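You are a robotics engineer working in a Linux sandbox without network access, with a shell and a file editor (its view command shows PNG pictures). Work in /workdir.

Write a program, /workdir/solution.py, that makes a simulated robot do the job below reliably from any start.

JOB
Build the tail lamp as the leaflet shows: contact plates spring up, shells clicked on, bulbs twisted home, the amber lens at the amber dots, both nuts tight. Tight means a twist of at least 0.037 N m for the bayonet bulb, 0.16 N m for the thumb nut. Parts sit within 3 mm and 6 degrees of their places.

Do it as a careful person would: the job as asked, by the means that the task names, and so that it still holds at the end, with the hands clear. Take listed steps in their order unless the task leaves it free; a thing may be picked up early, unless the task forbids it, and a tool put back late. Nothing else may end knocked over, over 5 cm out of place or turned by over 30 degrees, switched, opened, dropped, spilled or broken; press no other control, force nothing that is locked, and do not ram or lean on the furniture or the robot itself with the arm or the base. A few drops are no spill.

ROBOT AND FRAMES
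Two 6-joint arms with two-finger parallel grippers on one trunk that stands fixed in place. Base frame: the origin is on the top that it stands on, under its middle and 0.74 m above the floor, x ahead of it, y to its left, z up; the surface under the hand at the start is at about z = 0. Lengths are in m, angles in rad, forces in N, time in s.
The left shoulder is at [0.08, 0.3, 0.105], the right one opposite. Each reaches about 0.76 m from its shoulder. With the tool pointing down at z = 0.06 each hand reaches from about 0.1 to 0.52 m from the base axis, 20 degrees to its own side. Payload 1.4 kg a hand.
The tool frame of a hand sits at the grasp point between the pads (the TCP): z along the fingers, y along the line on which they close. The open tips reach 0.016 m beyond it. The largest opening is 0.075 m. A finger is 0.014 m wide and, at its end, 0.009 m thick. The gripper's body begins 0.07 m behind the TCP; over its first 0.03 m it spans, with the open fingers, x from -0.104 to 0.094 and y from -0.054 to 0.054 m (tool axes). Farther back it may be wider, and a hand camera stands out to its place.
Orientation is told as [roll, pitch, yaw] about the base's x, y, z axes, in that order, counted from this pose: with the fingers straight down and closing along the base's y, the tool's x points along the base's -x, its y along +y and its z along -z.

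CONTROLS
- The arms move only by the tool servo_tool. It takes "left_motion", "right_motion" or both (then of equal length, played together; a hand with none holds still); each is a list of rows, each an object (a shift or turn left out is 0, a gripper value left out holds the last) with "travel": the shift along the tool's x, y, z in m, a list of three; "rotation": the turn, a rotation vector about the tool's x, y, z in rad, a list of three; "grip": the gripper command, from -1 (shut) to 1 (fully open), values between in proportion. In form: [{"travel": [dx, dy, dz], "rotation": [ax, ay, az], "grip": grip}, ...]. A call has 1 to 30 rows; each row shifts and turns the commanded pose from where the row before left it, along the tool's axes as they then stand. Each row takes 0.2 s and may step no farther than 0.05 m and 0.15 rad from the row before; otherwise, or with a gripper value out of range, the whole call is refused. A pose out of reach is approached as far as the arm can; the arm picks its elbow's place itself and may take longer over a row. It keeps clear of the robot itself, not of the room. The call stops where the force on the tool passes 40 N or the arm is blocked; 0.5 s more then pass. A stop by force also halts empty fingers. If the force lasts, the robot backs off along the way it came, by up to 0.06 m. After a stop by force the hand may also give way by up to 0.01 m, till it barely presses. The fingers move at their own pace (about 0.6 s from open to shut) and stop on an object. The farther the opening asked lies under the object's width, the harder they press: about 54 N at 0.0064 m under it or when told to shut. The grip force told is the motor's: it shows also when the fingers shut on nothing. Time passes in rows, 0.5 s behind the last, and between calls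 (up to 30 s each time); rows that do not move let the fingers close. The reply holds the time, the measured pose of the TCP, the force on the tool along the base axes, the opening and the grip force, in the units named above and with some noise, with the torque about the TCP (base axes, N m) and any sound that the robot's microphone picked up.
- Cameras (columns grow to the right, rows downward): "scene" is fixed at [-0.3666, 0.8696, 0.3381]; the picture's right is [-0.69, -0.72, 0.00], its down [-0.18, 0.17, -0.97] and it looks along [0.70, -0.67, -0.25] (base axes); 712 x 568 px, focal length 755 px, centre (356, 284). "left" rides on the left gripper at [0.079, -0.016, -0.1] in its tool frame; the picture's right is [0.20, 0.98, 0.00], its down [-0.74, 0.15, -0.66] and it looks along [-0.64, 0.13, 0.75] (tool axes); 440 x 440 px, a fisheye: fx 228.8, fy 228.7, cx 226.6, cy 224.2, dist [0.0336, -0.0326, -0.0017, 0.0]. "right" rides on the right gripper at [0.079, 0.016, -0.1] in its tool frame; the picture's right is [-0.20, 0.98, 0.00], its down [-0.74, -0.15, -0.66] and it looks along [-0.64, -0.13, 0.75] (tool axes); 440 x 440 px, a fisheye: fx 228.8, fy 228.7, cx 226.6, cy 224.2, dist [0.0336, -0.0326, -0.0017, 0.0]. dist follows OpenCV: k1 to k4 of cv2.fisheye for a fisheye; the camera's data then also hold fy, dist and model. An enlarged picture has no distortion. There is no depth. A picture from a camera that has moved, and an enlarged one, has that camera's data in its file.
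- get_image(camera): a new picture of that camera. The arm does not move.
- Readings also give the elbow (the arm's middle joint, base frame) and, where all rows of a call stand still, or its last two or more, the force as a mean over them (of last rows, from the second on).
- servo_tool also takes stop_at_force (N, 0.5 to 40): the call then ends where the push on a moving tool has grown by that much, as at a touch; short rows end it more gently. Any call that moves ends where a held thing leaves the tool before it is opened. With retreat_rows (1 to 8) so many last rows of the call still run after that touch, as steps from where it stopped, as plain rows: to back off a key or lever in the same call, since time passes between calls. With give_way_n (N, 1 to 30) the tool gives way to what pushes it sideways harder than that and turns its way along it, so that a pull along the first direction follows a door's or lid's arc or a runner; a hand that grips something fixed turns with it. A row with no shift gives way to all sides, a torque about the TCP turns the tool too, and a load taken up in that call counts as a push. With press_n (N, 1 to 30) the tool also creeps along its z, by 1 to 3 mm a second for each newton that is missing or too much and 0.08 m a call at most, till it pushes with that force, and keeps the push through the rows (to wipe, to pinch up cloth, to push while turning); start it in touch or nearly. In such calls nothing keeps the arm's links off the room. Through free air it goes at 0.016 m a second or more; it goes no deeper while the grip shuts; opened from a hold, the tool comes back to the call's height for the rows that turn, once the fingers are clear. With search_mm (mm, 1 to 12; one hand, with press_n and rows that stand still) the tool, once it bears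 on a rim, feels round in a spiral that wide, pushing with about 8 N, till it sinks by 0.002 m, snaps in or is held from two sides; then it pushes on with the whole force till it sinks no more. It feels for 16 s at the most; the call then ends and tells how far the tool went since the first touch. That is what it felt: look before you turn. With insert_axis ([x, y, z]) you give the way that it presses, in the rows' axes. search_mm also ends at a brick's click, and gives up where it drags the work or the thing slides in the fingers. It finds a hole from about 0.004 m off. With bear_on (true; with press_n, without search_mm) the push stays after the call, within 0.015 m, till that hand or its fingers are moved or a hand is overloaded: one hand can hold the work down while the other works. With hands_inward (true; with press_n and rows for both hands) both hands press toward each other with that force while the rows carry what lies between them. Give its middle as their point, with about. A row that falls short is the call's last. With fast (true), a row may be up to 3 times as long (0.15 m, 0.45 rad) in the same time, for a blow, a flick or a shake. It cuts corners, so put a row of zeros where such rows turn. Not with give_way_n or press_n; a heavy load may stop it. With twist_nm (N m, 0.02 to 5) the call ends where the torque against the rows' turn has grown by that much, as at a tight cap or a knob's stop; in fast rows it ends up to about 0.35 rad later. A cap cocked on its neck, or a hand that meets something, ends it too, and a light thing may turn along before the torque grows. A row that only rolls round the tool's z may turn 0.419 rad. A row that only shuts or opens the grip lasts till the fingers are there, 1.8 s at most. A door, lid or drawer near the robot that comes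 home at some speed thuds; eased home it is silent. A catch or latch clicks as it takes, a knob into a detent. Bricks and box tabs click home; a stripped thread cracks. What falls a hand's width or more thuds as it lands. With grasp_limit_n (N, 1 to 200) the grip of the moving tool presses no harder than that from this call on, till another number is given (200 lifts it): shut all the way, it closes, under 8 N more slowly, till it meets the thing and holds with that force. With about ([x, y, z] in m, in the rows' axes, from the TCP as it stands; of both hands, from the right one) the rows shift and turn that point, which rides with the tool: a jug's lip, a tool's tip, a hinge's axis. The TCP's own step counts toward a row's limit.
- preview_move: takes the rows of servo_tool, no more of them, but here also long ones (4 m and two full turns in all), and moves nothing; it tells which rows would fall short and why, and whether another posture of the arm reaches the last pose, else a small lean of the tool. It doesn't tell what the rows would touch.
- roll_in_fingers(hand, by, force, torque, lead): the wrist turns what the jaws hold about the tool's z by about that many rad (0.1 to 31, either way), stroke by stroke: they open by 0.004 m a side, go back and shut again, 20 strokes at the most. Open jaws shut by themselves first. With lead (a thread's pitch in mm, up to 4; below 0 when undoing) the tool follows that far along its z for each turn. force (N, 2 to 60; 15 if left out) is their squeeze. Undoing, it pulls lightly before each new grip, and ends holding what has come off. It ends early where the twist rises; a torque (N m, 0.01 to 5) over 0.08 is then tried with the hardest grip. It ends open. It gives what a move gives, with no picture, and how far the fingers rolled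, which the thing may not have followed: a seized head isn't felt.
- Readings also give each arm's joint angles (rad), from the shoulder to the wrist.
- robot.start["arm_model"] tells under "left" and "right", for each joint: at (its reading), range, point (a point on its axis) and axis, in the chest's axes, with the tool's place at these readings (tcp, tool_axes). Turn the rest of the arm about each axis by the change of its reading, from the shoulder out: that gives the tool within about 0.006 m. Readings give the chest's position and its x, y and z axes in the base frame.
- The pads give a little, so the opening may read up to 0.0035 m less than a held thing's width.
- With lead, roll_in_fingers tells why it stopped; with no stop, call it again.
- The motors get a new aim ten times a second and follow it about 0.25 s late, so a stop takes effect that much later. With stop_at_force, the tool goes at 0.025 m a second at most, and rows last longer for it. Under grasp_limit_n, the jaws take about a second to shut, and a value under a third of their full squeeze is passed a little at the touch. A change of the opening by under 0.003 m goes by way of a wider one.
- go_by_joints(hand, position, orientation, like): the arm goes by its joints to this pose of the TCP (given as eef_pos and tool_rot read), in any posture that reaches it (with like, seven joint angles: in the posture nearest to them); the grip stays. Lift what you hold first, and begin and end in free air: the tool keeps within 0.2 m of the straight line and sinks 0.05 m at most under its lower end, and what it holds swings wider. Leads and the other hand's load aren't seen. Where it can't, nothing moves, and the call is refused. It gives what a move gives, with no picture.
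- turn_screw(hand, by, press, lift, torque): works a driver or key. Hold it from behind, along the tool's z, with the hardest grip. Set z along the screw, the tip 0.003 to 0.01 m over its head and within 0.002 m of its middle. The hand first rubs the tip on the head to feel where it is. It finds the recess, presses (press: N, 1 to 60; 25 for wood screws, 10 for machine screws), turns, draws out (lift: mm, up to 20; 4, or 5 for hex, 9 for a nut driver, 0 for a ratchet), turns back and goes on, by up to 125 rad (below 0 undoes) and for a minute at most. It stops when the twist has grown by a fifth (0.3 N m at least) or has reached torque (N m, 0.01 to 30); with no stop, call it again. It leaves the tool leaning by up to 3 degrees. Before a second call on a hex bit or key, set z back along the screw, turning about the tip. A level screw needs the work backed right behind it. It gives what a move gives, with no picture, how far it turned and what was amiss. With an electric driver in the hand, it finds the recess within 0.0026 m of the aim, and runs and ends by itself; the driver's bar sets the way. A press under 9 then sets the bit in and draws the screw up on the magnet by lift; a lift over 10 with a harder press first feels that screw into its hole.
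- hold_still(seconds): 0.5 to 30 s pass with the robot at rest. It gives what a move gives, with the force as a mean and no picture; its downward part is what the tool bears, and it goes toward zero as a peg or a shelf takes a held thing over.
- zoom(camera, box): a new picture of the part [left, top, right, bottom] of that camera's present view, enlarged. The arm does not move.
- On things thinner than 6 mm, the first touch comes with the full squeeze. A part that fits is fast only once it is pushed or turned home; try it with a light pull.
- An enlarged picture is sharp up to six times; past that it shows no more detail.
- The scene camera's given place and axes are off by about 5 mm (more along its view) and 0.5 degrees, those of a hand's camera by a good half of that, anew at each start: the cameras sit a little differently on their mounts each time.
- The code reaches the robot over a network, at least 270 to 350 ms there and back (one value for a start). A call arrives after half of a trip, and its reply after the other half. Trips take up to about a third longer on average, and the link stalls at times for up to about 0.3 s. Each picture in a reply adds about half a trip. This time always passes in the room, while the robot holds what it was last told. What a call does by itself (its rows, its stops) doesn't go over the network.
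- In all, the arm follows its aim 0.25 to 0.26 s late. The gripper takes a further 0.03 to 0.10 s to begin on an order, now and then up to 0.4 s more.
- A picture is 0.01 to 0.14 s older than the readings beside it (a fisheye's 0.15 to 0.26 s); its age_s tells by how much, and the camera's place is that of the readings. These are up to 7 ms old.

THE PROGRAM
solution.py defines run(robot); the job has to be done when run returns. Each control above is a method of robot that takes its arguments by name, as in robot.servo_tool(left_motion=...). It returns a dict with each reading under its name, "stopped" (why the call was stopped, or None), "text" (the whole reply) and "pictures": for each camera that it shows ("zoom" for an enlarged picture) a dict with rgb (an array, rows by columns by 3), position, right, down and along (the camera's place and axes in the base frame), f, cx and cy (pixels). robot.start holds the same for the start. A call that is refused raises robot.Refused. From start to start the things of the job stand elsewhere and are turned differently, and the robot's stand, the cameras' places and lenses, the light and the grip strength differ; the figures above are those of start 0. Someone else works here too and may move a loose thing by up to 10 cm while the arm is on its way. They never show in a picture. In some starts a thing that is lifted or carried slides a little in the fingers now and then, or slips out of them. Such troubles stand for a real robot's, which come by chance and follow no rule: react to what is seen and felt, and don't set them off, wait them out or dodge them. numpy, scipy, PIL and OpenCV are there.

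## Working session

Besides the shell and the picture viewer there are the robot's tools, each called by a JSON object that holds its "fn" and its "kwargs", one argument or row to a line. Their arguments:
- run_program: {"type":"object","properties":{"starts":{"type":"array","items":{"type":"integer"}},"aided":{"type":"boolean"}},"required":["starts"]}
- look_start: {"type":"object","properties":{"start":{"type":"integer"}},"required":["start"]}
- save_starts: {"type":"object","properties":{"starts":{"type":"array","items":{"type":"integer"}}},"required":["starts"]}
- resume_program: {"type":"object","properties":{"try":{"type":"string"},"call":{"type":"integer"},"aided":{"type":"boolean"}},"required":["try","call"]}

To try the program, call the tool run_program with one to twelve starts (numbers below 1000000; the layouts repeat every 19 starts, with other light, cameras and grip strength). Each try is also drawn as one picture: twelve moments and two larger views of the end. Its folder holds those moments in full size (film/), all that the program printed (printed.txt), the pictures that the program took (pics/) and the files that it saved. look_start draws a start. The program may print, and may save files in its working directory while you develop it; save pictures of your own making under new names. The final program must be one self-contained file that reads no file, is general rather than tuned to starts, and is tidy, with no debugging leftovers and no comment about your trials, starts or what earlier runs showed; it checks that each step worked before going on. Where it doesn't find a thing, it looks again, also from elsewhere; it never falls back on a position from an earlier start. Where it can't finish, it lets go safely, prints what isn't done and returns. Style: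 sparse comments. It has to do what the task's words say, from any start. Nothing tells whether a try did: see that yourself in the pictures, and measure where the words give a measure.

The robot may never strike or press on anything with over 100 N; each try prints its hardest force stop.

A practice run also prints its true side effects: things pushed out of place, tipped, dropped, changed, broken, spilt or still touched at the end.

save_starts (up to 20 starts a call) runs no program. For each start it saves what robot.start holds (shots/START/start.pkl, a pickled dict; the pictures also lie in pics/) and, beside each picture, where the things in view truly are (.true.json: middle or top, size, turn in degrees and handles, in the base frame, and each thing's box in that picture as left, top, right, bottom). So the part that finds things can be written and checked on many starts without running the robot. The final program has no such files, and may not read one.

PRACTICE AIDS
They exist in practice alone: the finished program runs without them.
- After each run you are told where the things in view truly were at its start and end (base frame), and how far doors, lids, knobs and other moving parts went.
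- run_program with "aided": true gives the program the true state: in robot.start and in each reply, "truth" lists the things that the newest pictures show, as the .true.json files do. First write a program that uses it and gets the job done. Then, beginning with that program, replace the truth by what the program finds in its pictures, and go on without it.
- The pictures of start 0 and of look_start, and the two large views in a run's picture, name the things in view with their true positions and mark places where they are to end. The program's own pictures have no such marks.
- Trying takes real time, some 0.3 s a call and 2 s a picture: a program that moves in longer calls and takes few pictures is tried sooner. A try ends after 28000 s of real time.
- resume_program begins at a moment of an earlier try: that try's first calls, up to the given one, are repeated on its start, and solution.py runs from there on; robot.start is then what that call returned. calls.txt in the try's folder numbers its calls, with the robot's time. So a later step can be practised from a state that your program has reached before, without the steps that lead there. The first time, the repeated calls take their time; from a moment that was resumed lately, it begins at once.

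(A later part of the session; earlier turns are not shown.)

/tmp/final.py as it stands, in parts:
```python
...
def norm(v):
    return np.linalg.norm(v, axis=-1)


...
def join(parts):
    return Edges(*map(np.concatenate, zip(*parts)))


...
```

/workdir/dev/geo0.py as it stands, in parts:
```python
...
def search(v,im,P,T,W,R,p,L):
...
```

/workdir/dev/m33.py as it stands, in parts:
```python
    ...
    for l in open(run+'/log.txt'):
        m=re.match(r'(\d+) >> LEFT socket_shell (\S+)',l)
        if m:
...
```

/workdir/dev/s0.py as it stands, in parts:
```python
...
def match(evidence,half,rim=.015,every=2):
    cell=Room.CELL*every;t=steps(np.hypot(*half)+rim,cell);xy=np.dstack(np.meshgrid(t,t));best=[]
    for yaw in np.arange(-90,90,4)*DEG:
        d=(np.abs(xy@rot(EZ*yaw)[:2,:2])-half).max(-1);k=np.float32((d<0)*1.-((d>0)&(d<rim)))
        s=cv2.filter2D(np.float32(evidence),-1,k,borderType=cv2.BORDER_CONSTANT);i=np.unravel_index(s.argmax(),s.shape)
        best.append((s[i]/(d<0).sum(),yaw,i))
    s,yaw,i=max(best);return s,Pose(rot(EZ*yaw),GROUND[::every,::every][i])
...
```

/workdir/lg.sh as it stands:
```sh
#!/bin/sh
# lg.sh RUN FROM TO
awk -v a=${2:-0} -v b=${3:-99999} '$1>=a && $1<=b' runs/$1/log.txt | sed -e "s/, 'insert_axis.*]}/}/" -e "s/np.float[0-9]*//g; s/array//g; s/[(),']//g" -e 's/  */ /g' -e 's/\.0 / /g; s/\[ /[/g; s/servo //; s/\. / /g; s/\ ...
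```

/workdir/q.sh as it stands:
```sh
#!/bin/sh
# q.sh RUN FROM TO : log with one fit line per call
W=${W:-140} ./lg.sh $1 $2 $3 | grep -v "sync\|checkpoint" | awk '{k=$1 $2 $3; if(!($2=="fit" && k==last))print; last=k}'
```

```bash
cd /workdir && W=130 ./q.sh 038_start98 0 316 | grep -E "## |>> (pressed|sits|STUCK|entered)|FAIL|heard" | cut -c1-130; for r in 038_start100 038_start106 038_start107 038_start102 038_start112 037_start93 037_start94 037_start86 037_start85 037_start92; do echo $r; grep -E ">> (sits|pressed socket)" runs/$r/log.txt | head -7 | sed 's/  */ /g;s/tilt.*//;s/>> //;s/socket_shell//' | cut -d' ' -f2- | tr '\n' '|'; echo; done
```

```text
0 ## survey
46 ## examine contact plate [200.8 338 3 ] 0.78
50 ## take contact plate [198.6 337.3 3 ] tilt 0 left cost 0.4 lean 10 final 0
69 >> pressed contact_plate -66 l est [-0.6 0 22.2] tilt 0 true
72 >> entered contact_plate -66 l est [0.2 0.6 21.4] tilt 7 true
76 >> sits True [-1.6 1.8 2.1 1.9 2.4 0.6]
76 ## examine contact plate [216.4 461 3 ] 0.50
80 ## take contact plate [215.8 461 3 ] tilt 0 left cost 0.5 lean 10 final 0
99 >> pressed contact_plate 0 l est [-0.2 0 19.1] tilt 0 true
99 >> entered contact_plate 0 l est [-0.2 0 19.1] tilt 0 true
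103 >> sits True [-0.9 0.9 1.2 -0 0.6 0.7]
103 ## examine contact plate [196.5 524.3 3 ] 0.56
107 ## take contact plate [198.9 526.5 3 ] tilt 0 left cost 0.9 lean 0 final 0
125 >> pressed contact_plate 66 l est [-1 0.1 20.7] tilt 0 true
125 >> entered contact_plate 66 l est [-1 0.1 20.7] tilt 0 true
129 >> sits True [-0.8 0.2 1.4 -0.3 0.9 0.5]
129 ## examine socket shell [305.7 396.1 16.9] 0.82
133 ## take socket shell [306.9 395.4 16.9] tilt 0 left cost 0.6 lean 0 final 0
151 l 12 t350 [263.8 83.2 38.8] F [-3 3 7] Tz0.03 w36 {press_n: 10} [heard: snap]
152 >> pressed socket_shell -66 l est [-0.6 -0.1 16 ] tilt 0 true
152 >> entered socket_shell -66 l est [-0.6 -0.1 16 ] tilt 0 true
154 ## examine socket shell [281 454.4 16.9] 0.90
158 ## take socket shell [280.6 454.8 16.9] tilt 0 left cost 0.5 lean 0 final 0
176 l 12 t400 [262.3 149.5 38.9] F [-2 1 10] Tz0.02 w36.4 {press_n: 10} [heard: snap]
177 >> pressed socket_shell 0 l est [-1.2 -0.5 16.1] tilt 0 true
177 >> entered socket_shell 0 l est [-1.2 -0.5 16.1] tilt 0 true
179 ## examine socket shell [254.1 535.1 16.9] 0.89
183 ## take socket shell [254.7 535.4 16.9] tilt 0 left cost 0.5 lean 0 final 0
201 >> pressed socket_shell 66 l est [-1.8 0.5 22.9] tilt 0 true
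203 >> STUCK socket_shell 66 l est [-4.5 -1.2 21.6] tilt 0 true
212 >> pressed socket_shell 66 l est [-3.4 0.4 23.1] tilt 1 true
214 >> STUCK socket_shell 66 l est [-2.4 -2.5 20.1] tilt 4 true
228 >> pressed socket_shell 66 l est [-2.4 0 23.2] tilt 1 true
230 >> STUCK socket_shell 66 l est [-4.5 -0.3 23.9] tilt 1 true
248 >> pressed socket_shell 66 l est [-2.6 -0.4 23.3] tilt 1 true
250 >> STUCK socket_shell 66 l est [-1.2 -0.6 23.7] tilt 4 true
250 FAILED in run the socket shell does not go into its place
250 ## recover
257 ## examine contact plate [263.1 215.7 23 ] 1.00
261 ## take contact plate [262.3 215.1 24.8] tilt 0 left cost 0.3 lean 0 final 0
279 >> pressed contact_plate 66 l est [-1 -0.1 21 ] tilt 0 true
279 >> entered contact_plate 66 l est [-1 -0.1 21 ] tilt 0 true
283 >> sits True [-1.1 0.2 1.4 -0.3 1.3 0.1]
283 ## examine socket shell [153.6 130 19.5] 1.00
294 ## take socket shell [153.6 130.3 16.9] tilt 0 left cost 0.5 lean 0 final 0
312 >> pressed socket_shell 66 l est [-1.1 -1.2 19.3] tilt 0 true
314 >> entered socket_shell 66 l est [-1.2 -0.7 15.9] tilt 0 true
316 ## examine bulb [173.6 -16.8 18.3] 0.90
038_start100
sits True [-0.8 0.8 0.9 -0.7 0.4 -0.5]|sits True [-0.7 0.5 0.6 -0.6 -0.1 0.2]|sits True [-1. 0.3 1.9 -0.1 0.5 0.1]|pressed  -66 l est [-0.9 -1. 15.5] |pressed  0 l est [-0.9 -1. 16.3] |pressed  66 l est [-2.1 -0.4 23. ] |sits True [ 0.1 -1. 2.8 -0.5 -0.3 -0.1]|
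038_start106
sits True [-0.4 0.8 0. 0.1 0.3 -0.3]|sits True [-1.1 0.2 0.2 0.3 0.4 0.1]|sits True [-0.6 0.4 0. -0. 0.9 -0.3]|pressed  -66 r est [-0.5 0. 15.4] |pressed  0 r est [-0.2 -0. 15.4] |pressed  66 r est [-2.7 -0.2 22. ] |sits True [ 2.8 -0.5 -2.5 -1.7 -0.6 -0.1]|
038_start107
sits True [ 0.2 0.7 0.1 -0.1 -0.4 -0.2]|sits True [-0.1 0.1 -0.1 0. 0.8 -0.1]|sits True [ 0.4 0.2 -0.7 -0.2 0.6 -0. ]|pressed  -66 r est [-0.4 0.7 16.1] |pressed  0 r est [-0. -0.8 15.8] |pressed  66 r est [-0.9 -2.9 21.5] |sits True [ 0.1 -0.1 -0. 0.1 0.5 -0.1]|
038_start102
sits True [-0.3 0.2 -0.3 0.4 0.6 0.1]|sits True [-0.6 0.4 -0.7 0.4 0.3 0.2]|sits True [-0.1 -0.3 -0.2 0. 0.8 -0.8]|pressed  -66 r est [-0.4 0.6 15.4] |pressed  0 r est [-1.2 -0.3 22.3] |pressed  66 r est [-0. 0. 15.5] |sits True [ 1.1 0.4 -0.8 1.1 -0.8 0.4]|
038_start112
sits True [-0.5 -1. 0.1 0.1 0.3 -0.2]|sits True [-0.2 -0.1 -0.1 -0.4 0.5 -0.4]|sits True [-0.3 0.4 -0.2 -0. 0.7 0. ]|pressed  -66 l est [-1.6 -2.8 15.4] |pressed  0 l est [-1.5 0.3 22.4] |pressed  66 l est [-0.2 -0.1 16. ] |sits True [ 0.3 -0.4 1.4 -0.9 0.5 -0.4]|
037_start93
sits True [-0.2 -0.6 -0.8 0.8 -0.2 -0.1]|sits True [ 0. 0.7 -0.4 0.1 1.3 0. ]|sits True [-0.2 0.4 -0.2 0.2 0.6 0.8]|pressed  -66 l est [-0.4 -0.6 16.2] |pressed  0 l est [-2. 0.8 22.3] |pressed  0 l est [-3.5 1.3 21.6] |pressed  0 l est [-0.6 0.2 15.6] |
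037_start94
sits True [-1.6 1.2 2.6 0.5 0.7 0.8]|sits True [-0.8 0. 1.5 0.4 1.3 -0.7]|sits True [ 1.1 -0.5 -1. 0.1 0.3 -1.2]|pressed  -66 r est [-1.5 0. 22.8] |pressed  0 r est [-1.4 -1.1 22.5] |pressed  66 l est [-1.6 1.2 21.3] |sits True [ 0.2 0.2 -0.1 -1. -0.8 -0.1]|
037_start86
sits True [ 0.1 -0.4 0.4 1.3 -0. -0.7]|sits True [-0.6 0.8 0.4 0.4 0.4 0.2]|sits True [-0.8 0.2 0.2 0.1 0.4 0. ]|pressed  -66 l est [-0.4 -0.1 15.7] |pressed  0 l est [-1.7 1.2 22.1] |pressed  66 l est [-2.6 1.1 21.8] |sits True [ 0.2 -1.5 1.7 -0.5 -0.1 0.1]|
037_start85
sits True [-0.9 -1.7 0.5 -0.6 0.6 0. ]|sits True [ 0. 0.7 1. 0.6 -0.7 -0. ]|sits True [-0.9 -1. 0.6 -0.4 0.9 -0.2]|pressed  -66 r est [-0.5 -1.8 22.1] |pressed  0 l est [-0.1 0.8 14.6] |pressed  66 l est [-1. 2.3 22.6] |sits True [ 0.4 -0.1 2.4 -0.2 0.1 0.1]|
037_start92
sits True [-0.5 -0. -0.1 -0.7 0.3 0.2]|sits True [-0.7 -0.1 -0.2 -0.3 0.5 0.2]|sits True [-0.7 -0.4 0.7 -0.1 0.9 0.1]|pressed  -66 l est [-0.9 -0.2 15.9] |pressed  0 l est [-2.8 -1.4 21.5] |pressed  66 l est [-2. -1.4 17.2] |sits True [ 0.3 0.2 2. -0.6 -0. 0. ]|
```

```bash
cd /workdir && cat > dev/m104.py <<'EOF'
import re,glob,sys,numpy as np
np.set_printoptions(precision=1,suppress=True,linewidth=170)
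A=lambda s:np.array(s.split(),float)
def load(pat):
  R=[]
  for f in sorted(glob.glob('/workdir/runs/03[5-9]_*/log.txt')+glob.glob('/workdir/runs/04*/log.txt')):
    L=open(f).read().split('\n');lean=None
    mv=lambda l:re.match(r'(\d+)   ([lr]) \d+ t\d+ \[([^\]]*)\] F \[([^\]]*)\]',l)
    for i,l in enumerate(L):
        m=re.search(r'## take .* lean (\d+)',l)
        if m: lean=int(m[1])
        m=re.match(r'(\d+) >> pressed (\S+) (\S+) (\w) est \[([^\]]*)\] tilt (\d+)(.*)',l)
        if m and re.search(pat,m[2]):
            ms=[x for x in map(mv,L[i-30:i]) if x];st=[x for x in L[i-30:i] if 'settled' in x]
            if not st: continue
            s=re.search(r'settled \[([^\]]*)\] lead \[([^\]]*)\]',st[-1]);p,q=A(ms[-2][3]),A(ms[-1][3])
            base=np.array([80,300 if m[4]=='l' else -300]);r=p[:2]-base;d=np.linalg.norm(r);r/=d;B=np.array([r,[-r[1],r[0]]])
            R.append(dict(run=f.split('/')[3][1:].replace('_start',':'),n=m[1],hand=m[4],lean=lean,d=d,res=B@A(s[1])[:2],lead=B@A(s[2])[:2],lz=A(s[2])[2],drift=B@(q-p)[:2],dz=(q-p)[2],est=B@A(m[5])[:2],h=A(m[5])[2],B=B,y=m[3]))
  return R
if __name__=='__main__':
  for pat,lim in(('shell',19),('bulb',39.5),('lens',19.5),('plate',21.5)):
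    R=[r for r in load(pat) if r['h']<lim+8 or pat=='bulb']
    for name,s in(('in',[r for r in R if r['h']<lim]),('stuck',[r for r in R if r['h']>=lim])):
        for hand in 'lr':
            t=[r for r in s if r['hand']==hand]
            if t: print(pat,name,hand,len(t),*(f"{k} {np.mean([r[k] for r in t],0)}±{np.std([r[k] for r in t],0)}" for k in('res','drift','est')))
  for r in load('shell'):
    if 19<r['h']<27: print(r['run'],r['n'],r['hand'],r['lean'],int(r['d']),'res',r['res'],'lead',r['lead'],'drift',r['drift'],'est',r['est'])
EOF
python3 dev/m104.py
```

```text
shell in l 71 res [ 0. -0.]±[0.4 0.4] drift [-0.8 -0.3]±[0.6 0.7] est [-0.6 -0.4]±[0.5 0.8]
shell in r 41 res [0.1 0.1]±[0.4 0.3] drift [-0.7  0.1]±[0.5 0.5] est [-0.5  0.3]±[0.5 0.7]
shell stuck l 34 res [-0.1  0.1]±[0.5 0.4] drift [-1.5 -0.1]±[1.1 1.2] est [-1.6 -0.1]±[1.5 1.6]
shell stuck r 10 res [-0.  0.]±[0.3 0.3] drift [-1.5 -0.6]±[0.7 0.8] est [-1.3 -0.9]±[0.9 1.1]
bulb in l 23 res [-0.1  0. ]±[0.3 0.5] drift [-0.3 -0.5]±[0.6 0.5] est [-0.4 -0.7]±[0.6 0.5]
bulb in r 12 res [ 0.1 -0.1]±[0.6 0.4] drift [-0.6 -0.5]±[0.4 0.5] est [-0.4 -0.9]±[0.7 0.8]
bulb stuck l 47 res [ 0.  -0.1]±[0.4 0.4] drift [-0.7 -0.1]±[0.6 0.5] est [-0.8 -0.1]±[0.6 0.5]
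bulb stuck r 53 res [ 0.1 -0.1]±[0.4 0.5] drift [-0.2 -0. ]±[0.8 0.5] est [-0.1 -0. ]±[0.8 0.8]
lens in l 95 res [0. 0.]±[0.5 0.4] drift [ 0.9 -0.4]±[1. 1.] est [ 1.3 -0.4]±[1.1 1.1]
lens in r 36 res [ 0. -0.]±[0.4 0.3] drift [0.8 0.3]±[1.2 1.3] est [1.1 0.3]±[1.4 1.7]
lens stuck l 2 res [ 0.  -0.6]±[0.3 0.1] drift [ 0.2 -0.1]±[0.2 0.6] est [ 0.2 -0.6]±[0.  0.5]
plate in l 89 res [-0.1 -0. ]±[0.4 0.4] drift [-0.3  0. ]±[0.6 0.8] est [-0.5  0. ]±[0.6 1. ]
plate in r 48 res [-0.   0.1]±[0.5 0.4] drift [-0.3 -0. ]±[0.5 0.4] est [-0.4  0.1]±[0.6 0.5]
plate stuck l 23 res [-0.   0.2]±[0.5 0.4] drift [-0.1  0.5]±[0.5 1.1] est [-0.   0.9]±[0.7 1.4]
plate stuck r 8 res [0.4 0.2]±[0.9 0.3] drift [-0.5 -0.2]±[0.6 0.7] est [-0.2 -0.1]±[1.3 0.8]
35:39 193 l 0 309 res [ 0.3 -0.1] lead [-0.3 -0.6] drift [-1.6 -0.6] est [-0.4 -1. ]
35:43 246 l 0 342 res [-0.1 -0.7] lead [-0.8  0.8] drift [-2.1 -1. ] est [-2.1 -2.1]
35:47 497 l 10 441 res [ 0.5 -0.7] lead [ 0.4 -0.3] drift [-2.  1.] est [-1.3  0.7]
35:48 189 l 0 350 res [ 0.3 -0.1] lead [ 0.1 -0.7] drift [-2.  -0.5] est [-1.6 -0.8]
35:55 161 l 30 310 res [ 0.2 -0.2] lead [0.9 0.8] drift [2.9 4.2] est [4.2 5.8]
35:55 181 l 30 308 res [-0.1  0.4] lead [ 0.7 -1. ] drift [-0.5  0.9] est [-0.   1.8]
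35:55 198 l 30 308 res [0.1 0.4] lead [0.5 0.5] drift [-0.3  1.6] est [0.3 1.8]
35:55 210 l 30 307 res [-0.4  0.1] lead [ 0.8 -0.5] drift [0.6 0.8] est [0.8 0.9]
35:55 253 l 0 312 res [0.4 0.5] lead [0.5 0.9] drift [-1.1 -0.2] est [-0.6  0.2]
35:55 437 r 37 502 res [0.4 0.2] lead [-0.  -0.6] drift [-1.8 -1.9] est [-1.1 -3.1]
35:55 458 r 37 502 res [ 0.5 -0.5] lead [ 1.  -0.2] drift [-0.2 -1. ] est [ 0.8 -2.2]
35:56 359 r 30 263 res [-0.2  0.6] lead [ 0.9 -0.4] drift [-1.9 -0.6] est [-1.2 -0.5]
36:62 312 l 0 340 res [ 0.7 -0.1] lead [0.1 0.4] drift [-2.8 -1.5] est [-2.3 -2.1]
36:65 274 l 0 369 res [ 0.3 -0.7] lead [0.  0.1] drift [-2.2 -0.4] est [-2.  -1.2]
36:65 297 l 0 369 res [0.3 0.3] lead [0.3 0.5] drift [-2.2 -1.9] est [-1.8 -2.3]
36:74 189 l 0 312 res [-1.7  0.5] lead [ 0.8 -0.3] drift [-1.   0.7] est [-3.2  1.5]
36:74 241 l 0 271 res [-0.3  0.1] lead [-0.4  0.3] drift [-1.6 -0.8] est [-1.9 -1. ]
36:74 293 l 0 241 res [-1.   0.4] lead [0.4 0. ] drift [-0.9  0.2] est [-2.   0.4]
36:75 264 l 20 510 res [-0.3  0.7] lead [0.3 0.2] drift [-4.  -0.2] est [-4.3  0.4]
37:81 219 l 0 385 res [ 0.6 -0.4] lead [-0.5 -0.3] drift [-1.7  1.4] est [-1.   1.4]
37:85 185 r 0 309 res [0.4 0.1] lead [ 0.3 -0.7] drift [-2.2 -1.3] est [-1.2 -1.4]
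37:85 239 l 10 443 res [-0.5  0.7] lead [-0.1 -0.6] drift [-1.9 -0.1] est [-2.4  0.7]
37:86 191 l 0 350 res [0.1 0.8] lead [ 0.9 -0.2] drift [-2.1 -0.7] est [-2.1  0. ]
37:86 218 l 0 317 res [-0.1  0.4] lead [-0.3  0.3] drift [-2.4 -0.3] est [-2.8 -0.1]
37:88 156 r 0 276 res [-0.1 -0.3] lead [0.  0.1] drift [-1.   0.2] est [-1.3 -0.2]
37:92 173 l 0 294 res [-0.  -0.5] lead [0.1 1.1] drift [-2.5 -1. ] est [-2.3 -2.2]
37:93 197 l 0 270 res [-0.4  0.3] lead [-0.1  0.2] drift [-1.5 -0.9] est [-2.1 -0.4]
37:93 210 l 0 270 res [-0.5  0.2] lead [-0.4 -0. ] drift [-2.9 -0.7] est [-3.6 -0.9]
37:94 185 r 10 264 res [-0.2  0.1] lead [1.1 0.1] drift [-1.3  0.4] est [-1.5  0.2]
37:94 215 r 0 281 res [-0.6  0. ] lead [ 0.4 -0. ] drift [-1.2 -0.3] est [-1.7 -0.6]
37:94 242 l 20 510 res [-0.2  0.6] lead [0.9 0.6] drift [-2.3 -0.6] est [-1.9 -0.7]
38:100 304 l 0 307 res [-0.6  0.3] lead [ 0.1 -0.5] drift [-1.  -1.1] est [-1.7 -1.3]
38:102 210 r 20 248 res [-0.3 -0.4] lead [1.1 0.2] drift [-0.9  0.3] est [-1.2  0. ]
38:105 175 l 0 350 res [-0.7 -0.1] lead [ 0.5 -0.2] drift [-1.3  1.3] est [-2.   1.7]
38:105 189 l 0 351 res [0.3 0.3] lead [-0.2 -0.5] drift [-1.8  1.6] est [-1.7  2.1]
38:105 211 l 0 351 res [ 0.1 -0.8] lead [-0.5  1.3] drift [-1.2  1. ] est [-1.4  0.1]
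38:106 199 r 0 293 res [-0.1  0.1] lead [-0.2  0.1] drift [-2.1  0.2] est [-2.7  0.4]
38:107 275 r 0 321 res [0.2 0.3] lead [-0.   0.1] drift [-2.6 -1.9] est [-2.2 -2.1]
38:112 195 l 0 271 res [-0.6  0.3] lead [-0.1  0.2] drift [-0.7 -0.4] est [-1.4 -0.6]
38:98 201 l 0 202 res [-0.2  0.6] lead [ 0.  -0.1] drift [-1.5 -0.7] est [-1.8 -0.3]
38:98 212 l 0 202 res [-0.6  0.1] lead [0.  0.1] drift [-2.  -0.8] est [-3.3 -1. ]
38:98 228 l 0 203 res [ 0.  -0.5] lead [0.1 0.4] drift [-1.4  0. ] est [-2.2 -1. ]
38:98 248 l 0 204 res [0.8 0. ] lead [ 0.1 -0.6] drift [-1.8 -0.9] est [-2.2 -1.4]
38:98 312 l 0 202 res [0.4 0.1] lead [-0.   0.1] drift [-0.7 -1.2] est [-0.5 -1.6]
```

```bash
cd /workdir && ls runs/035_start47 | head -30; ls runs/035_start47/pics | sed -n 1,6p; ls runs/035_start47/pics | grep -c true; for x in "102 300 322" "103 286 306" "107 298 320" "96 283 305" "104 343 361"; do set -- $x; echo == $1; W=400 ./q.sh 038_start$1 $2 $3 | grep -E "^[0-9]+ [lr] |sync.*heard|pic|stroke|entered" | sed 's/stopped in row \([0-9]*\).*\(heard: [a-z]*\)/STOP \1 \2/;s/stopped in row \([0-9]*\).*/STOP \1/' | cut -c1-125; done
```

```text
calls.txt
ck_bezel0.pkl
ck_bulb-66.pkl
ck_bulb0.pkl
ck_bulb66.pkl
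ck_first.pkl
ck_lens-66.pkl
ck_lens0.pkl
ck_lens66.pkl
ck_nut-125.pkl
ck_nut125.pkl
ck_plate-66.pkl
ck_plate0.pkl
ck_plate66.pkl
ck_shell-66.pkl
ck_shell0.pkl
ck_shell66.pkl
ck_survey.pkl
film
film.png
fit
log.txt
pics
printed.txt
solution.py
000_left.json
000_left.png
000_right.json
000_right.png
000_scene.json
000_scene.png
0
== 102
301 r 6 t668 [324.4 -239.8 87.1] F [-2 0 1] Tz0.01 w17.3 
302 r 20 t673 [324.3 -240.5 81.5] F [-1 2 4] Tz-0.04 w17.3 {press_n: 4} 
304 r 20 t681 [324.6 -240.3 67.7] F [-1 1 3] Tz0.00 w17.1 {search_mm: 3 press_n: 8} STOP 20
306 >> entered bulb 0 r est [-1.2 3.5 37.2] tilt 13 true
307 r 18 t696 [323.4 -239.1 66.7] F [1 0 5] Tz0.04 w17.1 {twist_nm: 0.07 press_n: 4} [heard: pop]
308 >> stroke 120 stop None Tz 0.04 off [2.2 0.8 -1 ]
309 r 20 t702 [325 -238.3 71.3] F [4 3 0] Tz-0.04 w28 
310 r 1 t703 [324 -238.7 72.1] F [2 1 0] Tz-0.11 w17.1 {grasp_limit_n: 16} 
311 r 18 t708 [323 -237.4 70.6] F [4 2 3] Tz-0.11 w17.1 {twist_nm: 0.07} STOP 11
312 >> stroke 120 stop 75 Tz 0.02 off [-1.4 0.9 -1.4]
313 r 14 t713 [324.6 -238.4 72.9] F [4 3 0] Tz-0.06 w27.9 
314 r 1 t715 [323.7 -238.8 72.4] F [1 1 1] Tz-0.08 w17.5 {grasp_limit_n: 16} 
315 r 19 t717 [323.8 -238.4 72.1] F [4 1 3] Tz-0.11 w17.3 {twist_nm: 0.07} STOP 4
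316 >> stroke 120 stop 7 Tz -0.01 off [-0.4 -0.5 0.5]
317 r 4 t720 [323.4 -238.6 72 ] F [-5 -4 1] Tz0.22 w17.5 
317 >> stroke 22 stop None Tz 0.22 off [-0.9 -0.4 -0.5]
319 r 8 t723 [323.6 -239.4 70.1] F [-1 2 14] Tz0.08 w17.5 {press_n: 10} 
321 r 8 t727 [323.6 -240.8 64.1] F [0 4 20] Tz0.01 w17.5 {press_n: 20} [heard: snap]
== 103
286 r 20 t662 [364.6 0.1 80.9] F [0 2 10] Tz-0.03 w17.4 {press_n: 4} 
288 r 20 t671 [367.1 -1.7 71.6] F [0 -1 3] Tz0.00 w17.4 {search_mm: 3 press_n: 8} STOP 20
290 >> entered bulb 0 r est [0.8 -1 37.5] tilt 6 true
291 r 12 t684 [365.6 0.3 68.5] F [-1 -1 9] Tz0.08 w17.4 {twist_nm: 0.07 press_n: 4} [heard: pop]
292 >> stroke 75 stop None Tz 0.00 off [0.8 2.5 -1.5]
293 r 13 t689 [365.7 3.3 73.3] F [4 7 1] Tz-0.04 w28.2 
294 r 1 t690 [365.5 1.1 73.3] F [1 2 -1] Tz-0.05 w17.4 {grasp_limit_n: 16} 
295 r 13 t696 [365.5 1.4 71.2] F [6 7 4] Tz-0.09 w17.3 {twist_nm: 0.07} STOP 11
296 >> stroke 75 stop 68 Tz 0.03 off [-1.9 1.2 -0.9]
297 r 12 t701 [367 1 71.2] F [5 7 1] Tz-0.01 w28.4 
298 r 1 t703 [366.7 0.4 71.3] F [1 3 0] Tz-0.05 w17.7 {grasp_limit_n: 16} 
299 r 12 t704 [366.2 0.8 71.5] F [4 5 2] Tz-0.08 w17.4 {twist_nm: 0.07} STOP 3
300 >> stroke 75 stop 8 Tz 0.07 off [-0.9 0.4 -0.5]
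301 r 5 t707 [365.8 0.6 71.8] F [-5 -6 0] Tz0.24 w17.4 
301 >> stroke 22 stop None Tz 0.24 off [-1.4 0.4 0.7]
303 r 8 t711 [366.6 -0.1 69.8] F [-4 -4 6] Tz0.05 w17.4 {press_n: 10} 
305 r 8 t714 [367 -1.2 63.9] F [-1 4 20] Tz0.01 w17.4 {press_n: 20} [heard: snap]
== 107
299 r 5 t656 [360.6 -141.8 87.4] F [-1 0 2] Tz0.01 w17.2 
300 r 20 t661 [360.7 -141.7 80 ] F [-1 3 10] Tz-0.01 w17.2 {press_n: 4} 
302 r 20 t671 [361.4 -141.7 68.6] F [3 3 4] Tz-0.02 w17.1 {search_mm: 3 press_n: 8} STOP 20 heard: pop]
304 >> entered bulb 66 r est [3.8 -0.3 35 ] tilt 6 true
305 r 18 t685 [356.1 -142 67.8] F [3 4 10] Tz0.05 w17.1 {twist_nm: 0.07 press_n: 4} 
306 >> stroke 120 stop None Tz 0.02 off [0.5 0.6 -0.2]
307 r 19 t691 [360.4 -141 70.9] F [4 3 1] Tz-0.02 w28.2 
308 r 1 t693 [360 -140.7 71.1] F [4 3 0] Tz-0.04 w17 {grasp_limit_n: 16} 
309 r 19 t698 [358.4 -139.9 70.7] F [2 2 0] Tz-0.07 w17.1 {twist_nm: 0.07} STOP 14
310 >> stroke 120 stop 90 Tz -0.03 off [-1.3 0.6 -0.3]
311 r 16 t703 [359.1 -139.7 71.1] F [5 3 1] Tz-0.05 w28.3 
312 r 1 t705 [359.2 -139.3 71 ] F [1 0 0] Tz0.02 w17.1 {grasp_limit_n: 16} 
313 r 19 t706 [359.7 -140.2 70.7] F [4 3 3] Tz-0.08 w17.2 {twist_nm: 0.07} STOP 3
314 >> stroke 120 stop 0 Tz 0.02 off [-0.2 0.3 -0.1]
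315 r 4 t709 [359.5 -139.8 70.8] F [-4 -4 0] Tz0.21 w17.6 
315 >> stroke 15 stop None Tz 0.21 off [-0.3 0.3 0.2]
317 r 8 t713 [359.9 -140.9 69 ] F [-2 1 12] Tz0.00 w17.6 {press_n: 10} 
319 r 8 t716 [360.1 -141.7 63.7] F [-3 1 20] Tz-0.01 w17.6 {press_n: 20} [heard: snap]
== 96
283 l 6 t627 [350.8 152.2 86.2] F [-4 2 -1] Tz-0.01 w17.3 
284 l 6 t629 [351.3 152.9 87.4] F [0 0 2] Tz0.00 w17.3 
285 l 20 t634 [350.8 152.9 78.4] F [3 2 10] Tz-0.02 w17.3 {press_n: 4} 
287 l 20 t643 [349.8 151.5 67.3] F [-1 1 3] Tz0.01 w17.3 {search_mm: 3 press_n: 8} STOP 20 heard: pop]
289 >> entered bulb 0 l est [-0.5 -2.5 32.1] tilt 9 true
290 l 18 t657 [348.9 150.8 66.9] F [5 -3 10] Tz0.12 w17.3 {twist_nm: 0.07 press_n: 4} 
291 >> stroke 120 stop None Tz 0.02 off [-0.8 -2.6 0.1]
292 l 19 t663 [350.7 153.4 70.4] F [6 0 1] Tz-0.07 w28.4 
293 l 1 t665 [350.2 152.8 70.3] F [3 0 0] Tz-0.08 w17.3 {grasp_limit_n: 16} 
294 l 18 t671 [352.4 151.2 69.8] F [3 0 0] Tz-0.09 w17.1 {twist_nm: 0.07} STOP 14
295 >> stroke 120 stop 90 Tz 0.03 off [1.8 -1.2 -1.1]
296 l 16 t677 [351.5 152.2 70.4] F [5 -2 1] Tz-0.07 w28 
297 l 1 t678 [350.5 151 70.9] F [-5 2 0] Tz-0.02 w17.1 {grasp_limit_n: 16} 
298 l 18 t680 [351 151.9 70.8] F [4 -2 2] Tz-0.14 w17.3 {twist_nm: 0.07} STOP 3
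299 >> stroke 120 stop 7 Tz 0.05 off [-0.4 -0.2 -0 ]
300 l 5 t683 [350.4 151.4 70.2] F [-6 1 0] Tz0.15 w17.3 
300 >> stroke 22 stop None Tz 0.15 off [-0.5 -0.6 -0.4]
302 l 8 t687 [349.2 150.4 68 ] F [-1 3 14] Tz-0.01 w17.3 {press_n: 10} 
304 l 8 t690 [348.5 149.6 63.1] F [1 2 21] Tz-0.02 w17.4 {press_n: 20} [heard: snap]
== 104
344 r 5 t842 [363.3 -170.4 86.2] F [0 -1 2] Tz0.06 w17.4 
345 r 20 t847 [363 -171.4 78.8] F [-2 0 7] Tz-0.01 w17.4 {press_n: 4} 
347 r 20 t852 [362.9 -172.2 69.7] F [0 0 3] Tz0.00 w17.4 {search_mm: 3 press_n: 8} STOP 16 heard: pop]
349 >> entered bulb -66 r est [-1.2 0.9 36.5] tilt 2 true
350 r 18 t865 [363.8 -172.3 67.1] F [3 3 4] Tz-0.10 w17.4 {twist_nm: 0.07 press_n: 4} STOP 13
351 >> stroke 120 stop 90 Tz -0.03 off [-1.1 -2 -2.7]
352 r 16 t870 [365 -172.1 70.5] F [3 2 0] Tz-0.05 w27.9 
353 r 1 t872 [364.2 -172.5 71.2] F [3 2 2] Tz-0.06 w17.1 {grasp_limit_n: 16} 
354 r 18 t873 [363.9 -173 71.1] F [5 3 2] Tz-0.12 w17.4 {twist_nm: 0.07} STOP 3
355 >> stroke 120 stop 0 Tz 0.02 off [0.2 -1.6 1.3]
356 r 4 t876 [363.3 -171.7 70.8] F [-4 -2 0] Tz0.14 w17.6 
356 >> stroke 15 stop None Tz 0.14 off [-0.7 0.1 -0.3]
358 r 8 t880 [363.7 -173.2 68.7] F [-5 -2 11] Tz0.02 w17.6 {press_n: 10} 
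360 r 8 t883 [364 -174.4 63.1] F [-1 3 22] Tz0.03 w17.6 {press_n: 20} [heard: snap]
```

```bash
cd /workdir && cat > dev/m105.py <<'EOF'
import re,glob,sys
for f in sorted(sum((glob.glob(f'/workdir/runs/{r}_*/log.txt') for r in sys.argv[1:]),[])):
    o=[];on=False;t0=0
    for l in open(f):
        if '## take' in l: on='bulb' in l
        if not on: continue
        if m:=re.search(r' t(\d+) ',l): dt=int(m[1])-t0;t0=int(m[1])
        if m:=re.search(r'>> pressed bulb \S+ \w est \[([^\]]*)\]',l): o.append('| p%.0f'%float(m[1].split()[2]))
        if 'search_mm' in l: o.append('S%d'%dt)
        if m:=re.search(r'>> entered bulb \S+ \w est \[([^\]]*)\] tilt (\d+) true(.*)',l): e=list(map(float,m[1].split()));o.append('e%.0f/%s'%(e[2],m[2])+('(%s/%s)'%tuple(m[3].split()[2::2]) if m[3].strip() else ''))
        if m:=re.search(r'>> stroke (\d+) stop (\w+)',l): o.append(m[2] if m[2]!='None' else '-')
        if 'pop' in l: o.append('POP')
    print(f.split('/')[3][1:].replace('_start',':'),' '.join(o))
EOF
python3 dev/m105.py 036 038; grep -n "^BULB\|^SHELL\|^LENS" -A3 src/c_models.py | cut -c1-170
```

```text
36:57 | p44 S7 e38/8(36/0) 97 7 - | p45 S19 e36/3(36/0) 60 30 0 - | p44 S20 e37/2(36/0) 68 30 7 -
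36:60 | p45 S8 e35/8(36/0) 90 0 - | p45 S5 e36/1(36/0) 68 30 7 - | p36 e36/1(36/0) - 30 7 -
36:61 | p45 S8 e34/12(36/0) 75 22 - | p44 S5 e35/12(36/0) 97 7 - | p37 e37/0(36/0) 105 7 -
36:62 | p42 S20 e35/2(36/2) 22 82 7 - | p37 e37/1(36/0) 90 7 - | p40 S20 e34/15(36/0) 7 82 0 -
36:63 
36:64 | p43 S20 e36/5(36/0) 60 37 7 - | p43 S6 e37/7(36/0) 90 0 - | p44 S20 e37/5(37/0) 52 75 7 -
36:65 | p44 S6 e37/0(36/0) 97 7 - | p45 S5 e37/2(36/0) 90 0 - | p46 S10 POP e35/2(36/2) - - 15 -
36:66 
36:67 | p45 S7 | p46 S5 | p46 S19 | p35 e35/2(36/0) 112 22 - | p43 S5 e37/7(36/0) 97 7 - | p45 S8 e38/8(36/0) 22 75 7 -
36:68 | p46 S5 e34/12(36/0) 105 7 - | p45 S20 e37/3(36/0) 82 15 - | p46 S7 e37/6(36/0) 90 7 -
36:74 | p44 S8 e34/12(36/0) 15 75 0 - | p44 S8 e35/12(36/0) 22 82 0 - | p35 e35/0(36/0) 105 7 -
36:75 | p47 S10 e38/6(36/0) 90 0 - | p46 S8 e37/1(36/0) 97 7 - | p46 S7 e38/7(36/0) 45 45 7 -
38:100 | p42 S4 e37/1 97 7 - | p35 e35/0 82 7 - | p35 e35/0 90 7 -
38:101 | p45 S5 e34/13 97 15 - | p46 S5 e34/13 90 0 - | p45 S7 e37/7 90 0 -
38:102 | p46 S6 e36/2 97 7 - | p46 S8 e37/13 POP - 75 7 - | p45 S6 e38/8 97 7 -
38:103 | p36 e36/0 97 7 - | p46 S9 e38/6 POP - 68 8 - | p48 S10 e38/4 90 0 -
38:104 | p45 S5 e34/13 97 7 - | p42 S20 e36/5 15 75 0 - | p45 S5 POP e36/2 90 0 -
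38:105 
38:106 | p45 S19 e37/4 30 75 15 - | p44 S19 e37/4 30 82 7 - | p45 S4 e36/2 90 0 -
38:107 | p45 S10 POP e35/6 - 90 0 - | p37 e37/0 90 0 - | p45 S20 e38/4 60 30 7 -
38:112 | p40 S19 e34/13 22 82 7 - | p36 e36/0 112 15 - | p44 S6 e35/15 60 52 0 -
38:113 | p36 e36/1 90 0 - | p34 e34/0 97 0 - | p36 e36/1 97 7 -
38:96 | p44 S6 e34/12 97 7 - | p44 S9 POP e32/9 - 90 7 - | p44 S6 e38/7 90 7 -
38:98 | p34 e34/0 97 7 - | p38 e38/1 97 7 - | p46 S8 e38/7 - 30 0 -
211:SHELL = Round([(18.5, 0), (19, 0.5), (19, 19.75), (17.2, 22.1), (10.5, 22.11), (10.5, 33.7)],
212-              [(19, 0.5), (19, 19.75), (17.2, 22.1), (10.5, 33.7), (8.05, 32.7)], bore=(9, 20), scale=0.987)
213:LENS = Round([(26, 0), (26, 6.9), (23.07, 6.91), (22.58, 34), (21.27, 40), (19.95, 45), (17.2, 50), (14.5, 54),
214-              (10.2, 57.5), (5.7, 60), (0, 61.2)], [(26, 0), (26, 6.9)], scale=1.005)
215:BULB = Round([(6.3, 0), (7.5, 0.8), (7.5, 17.8), (7.2, 18.3)]
216-             + [(9.57 * np.cos(t), 27 + 9.57 * np.sin(t)) for t in np.radians([-20, 0, 20, 40, 60, 80, 90])],
217-             [(7.5, 0.8), (7.5, 17.8)])
218-STUD = Round([(3, 28), (3, 36.5), (2.5, 37)], [(2.5, 37)])
```

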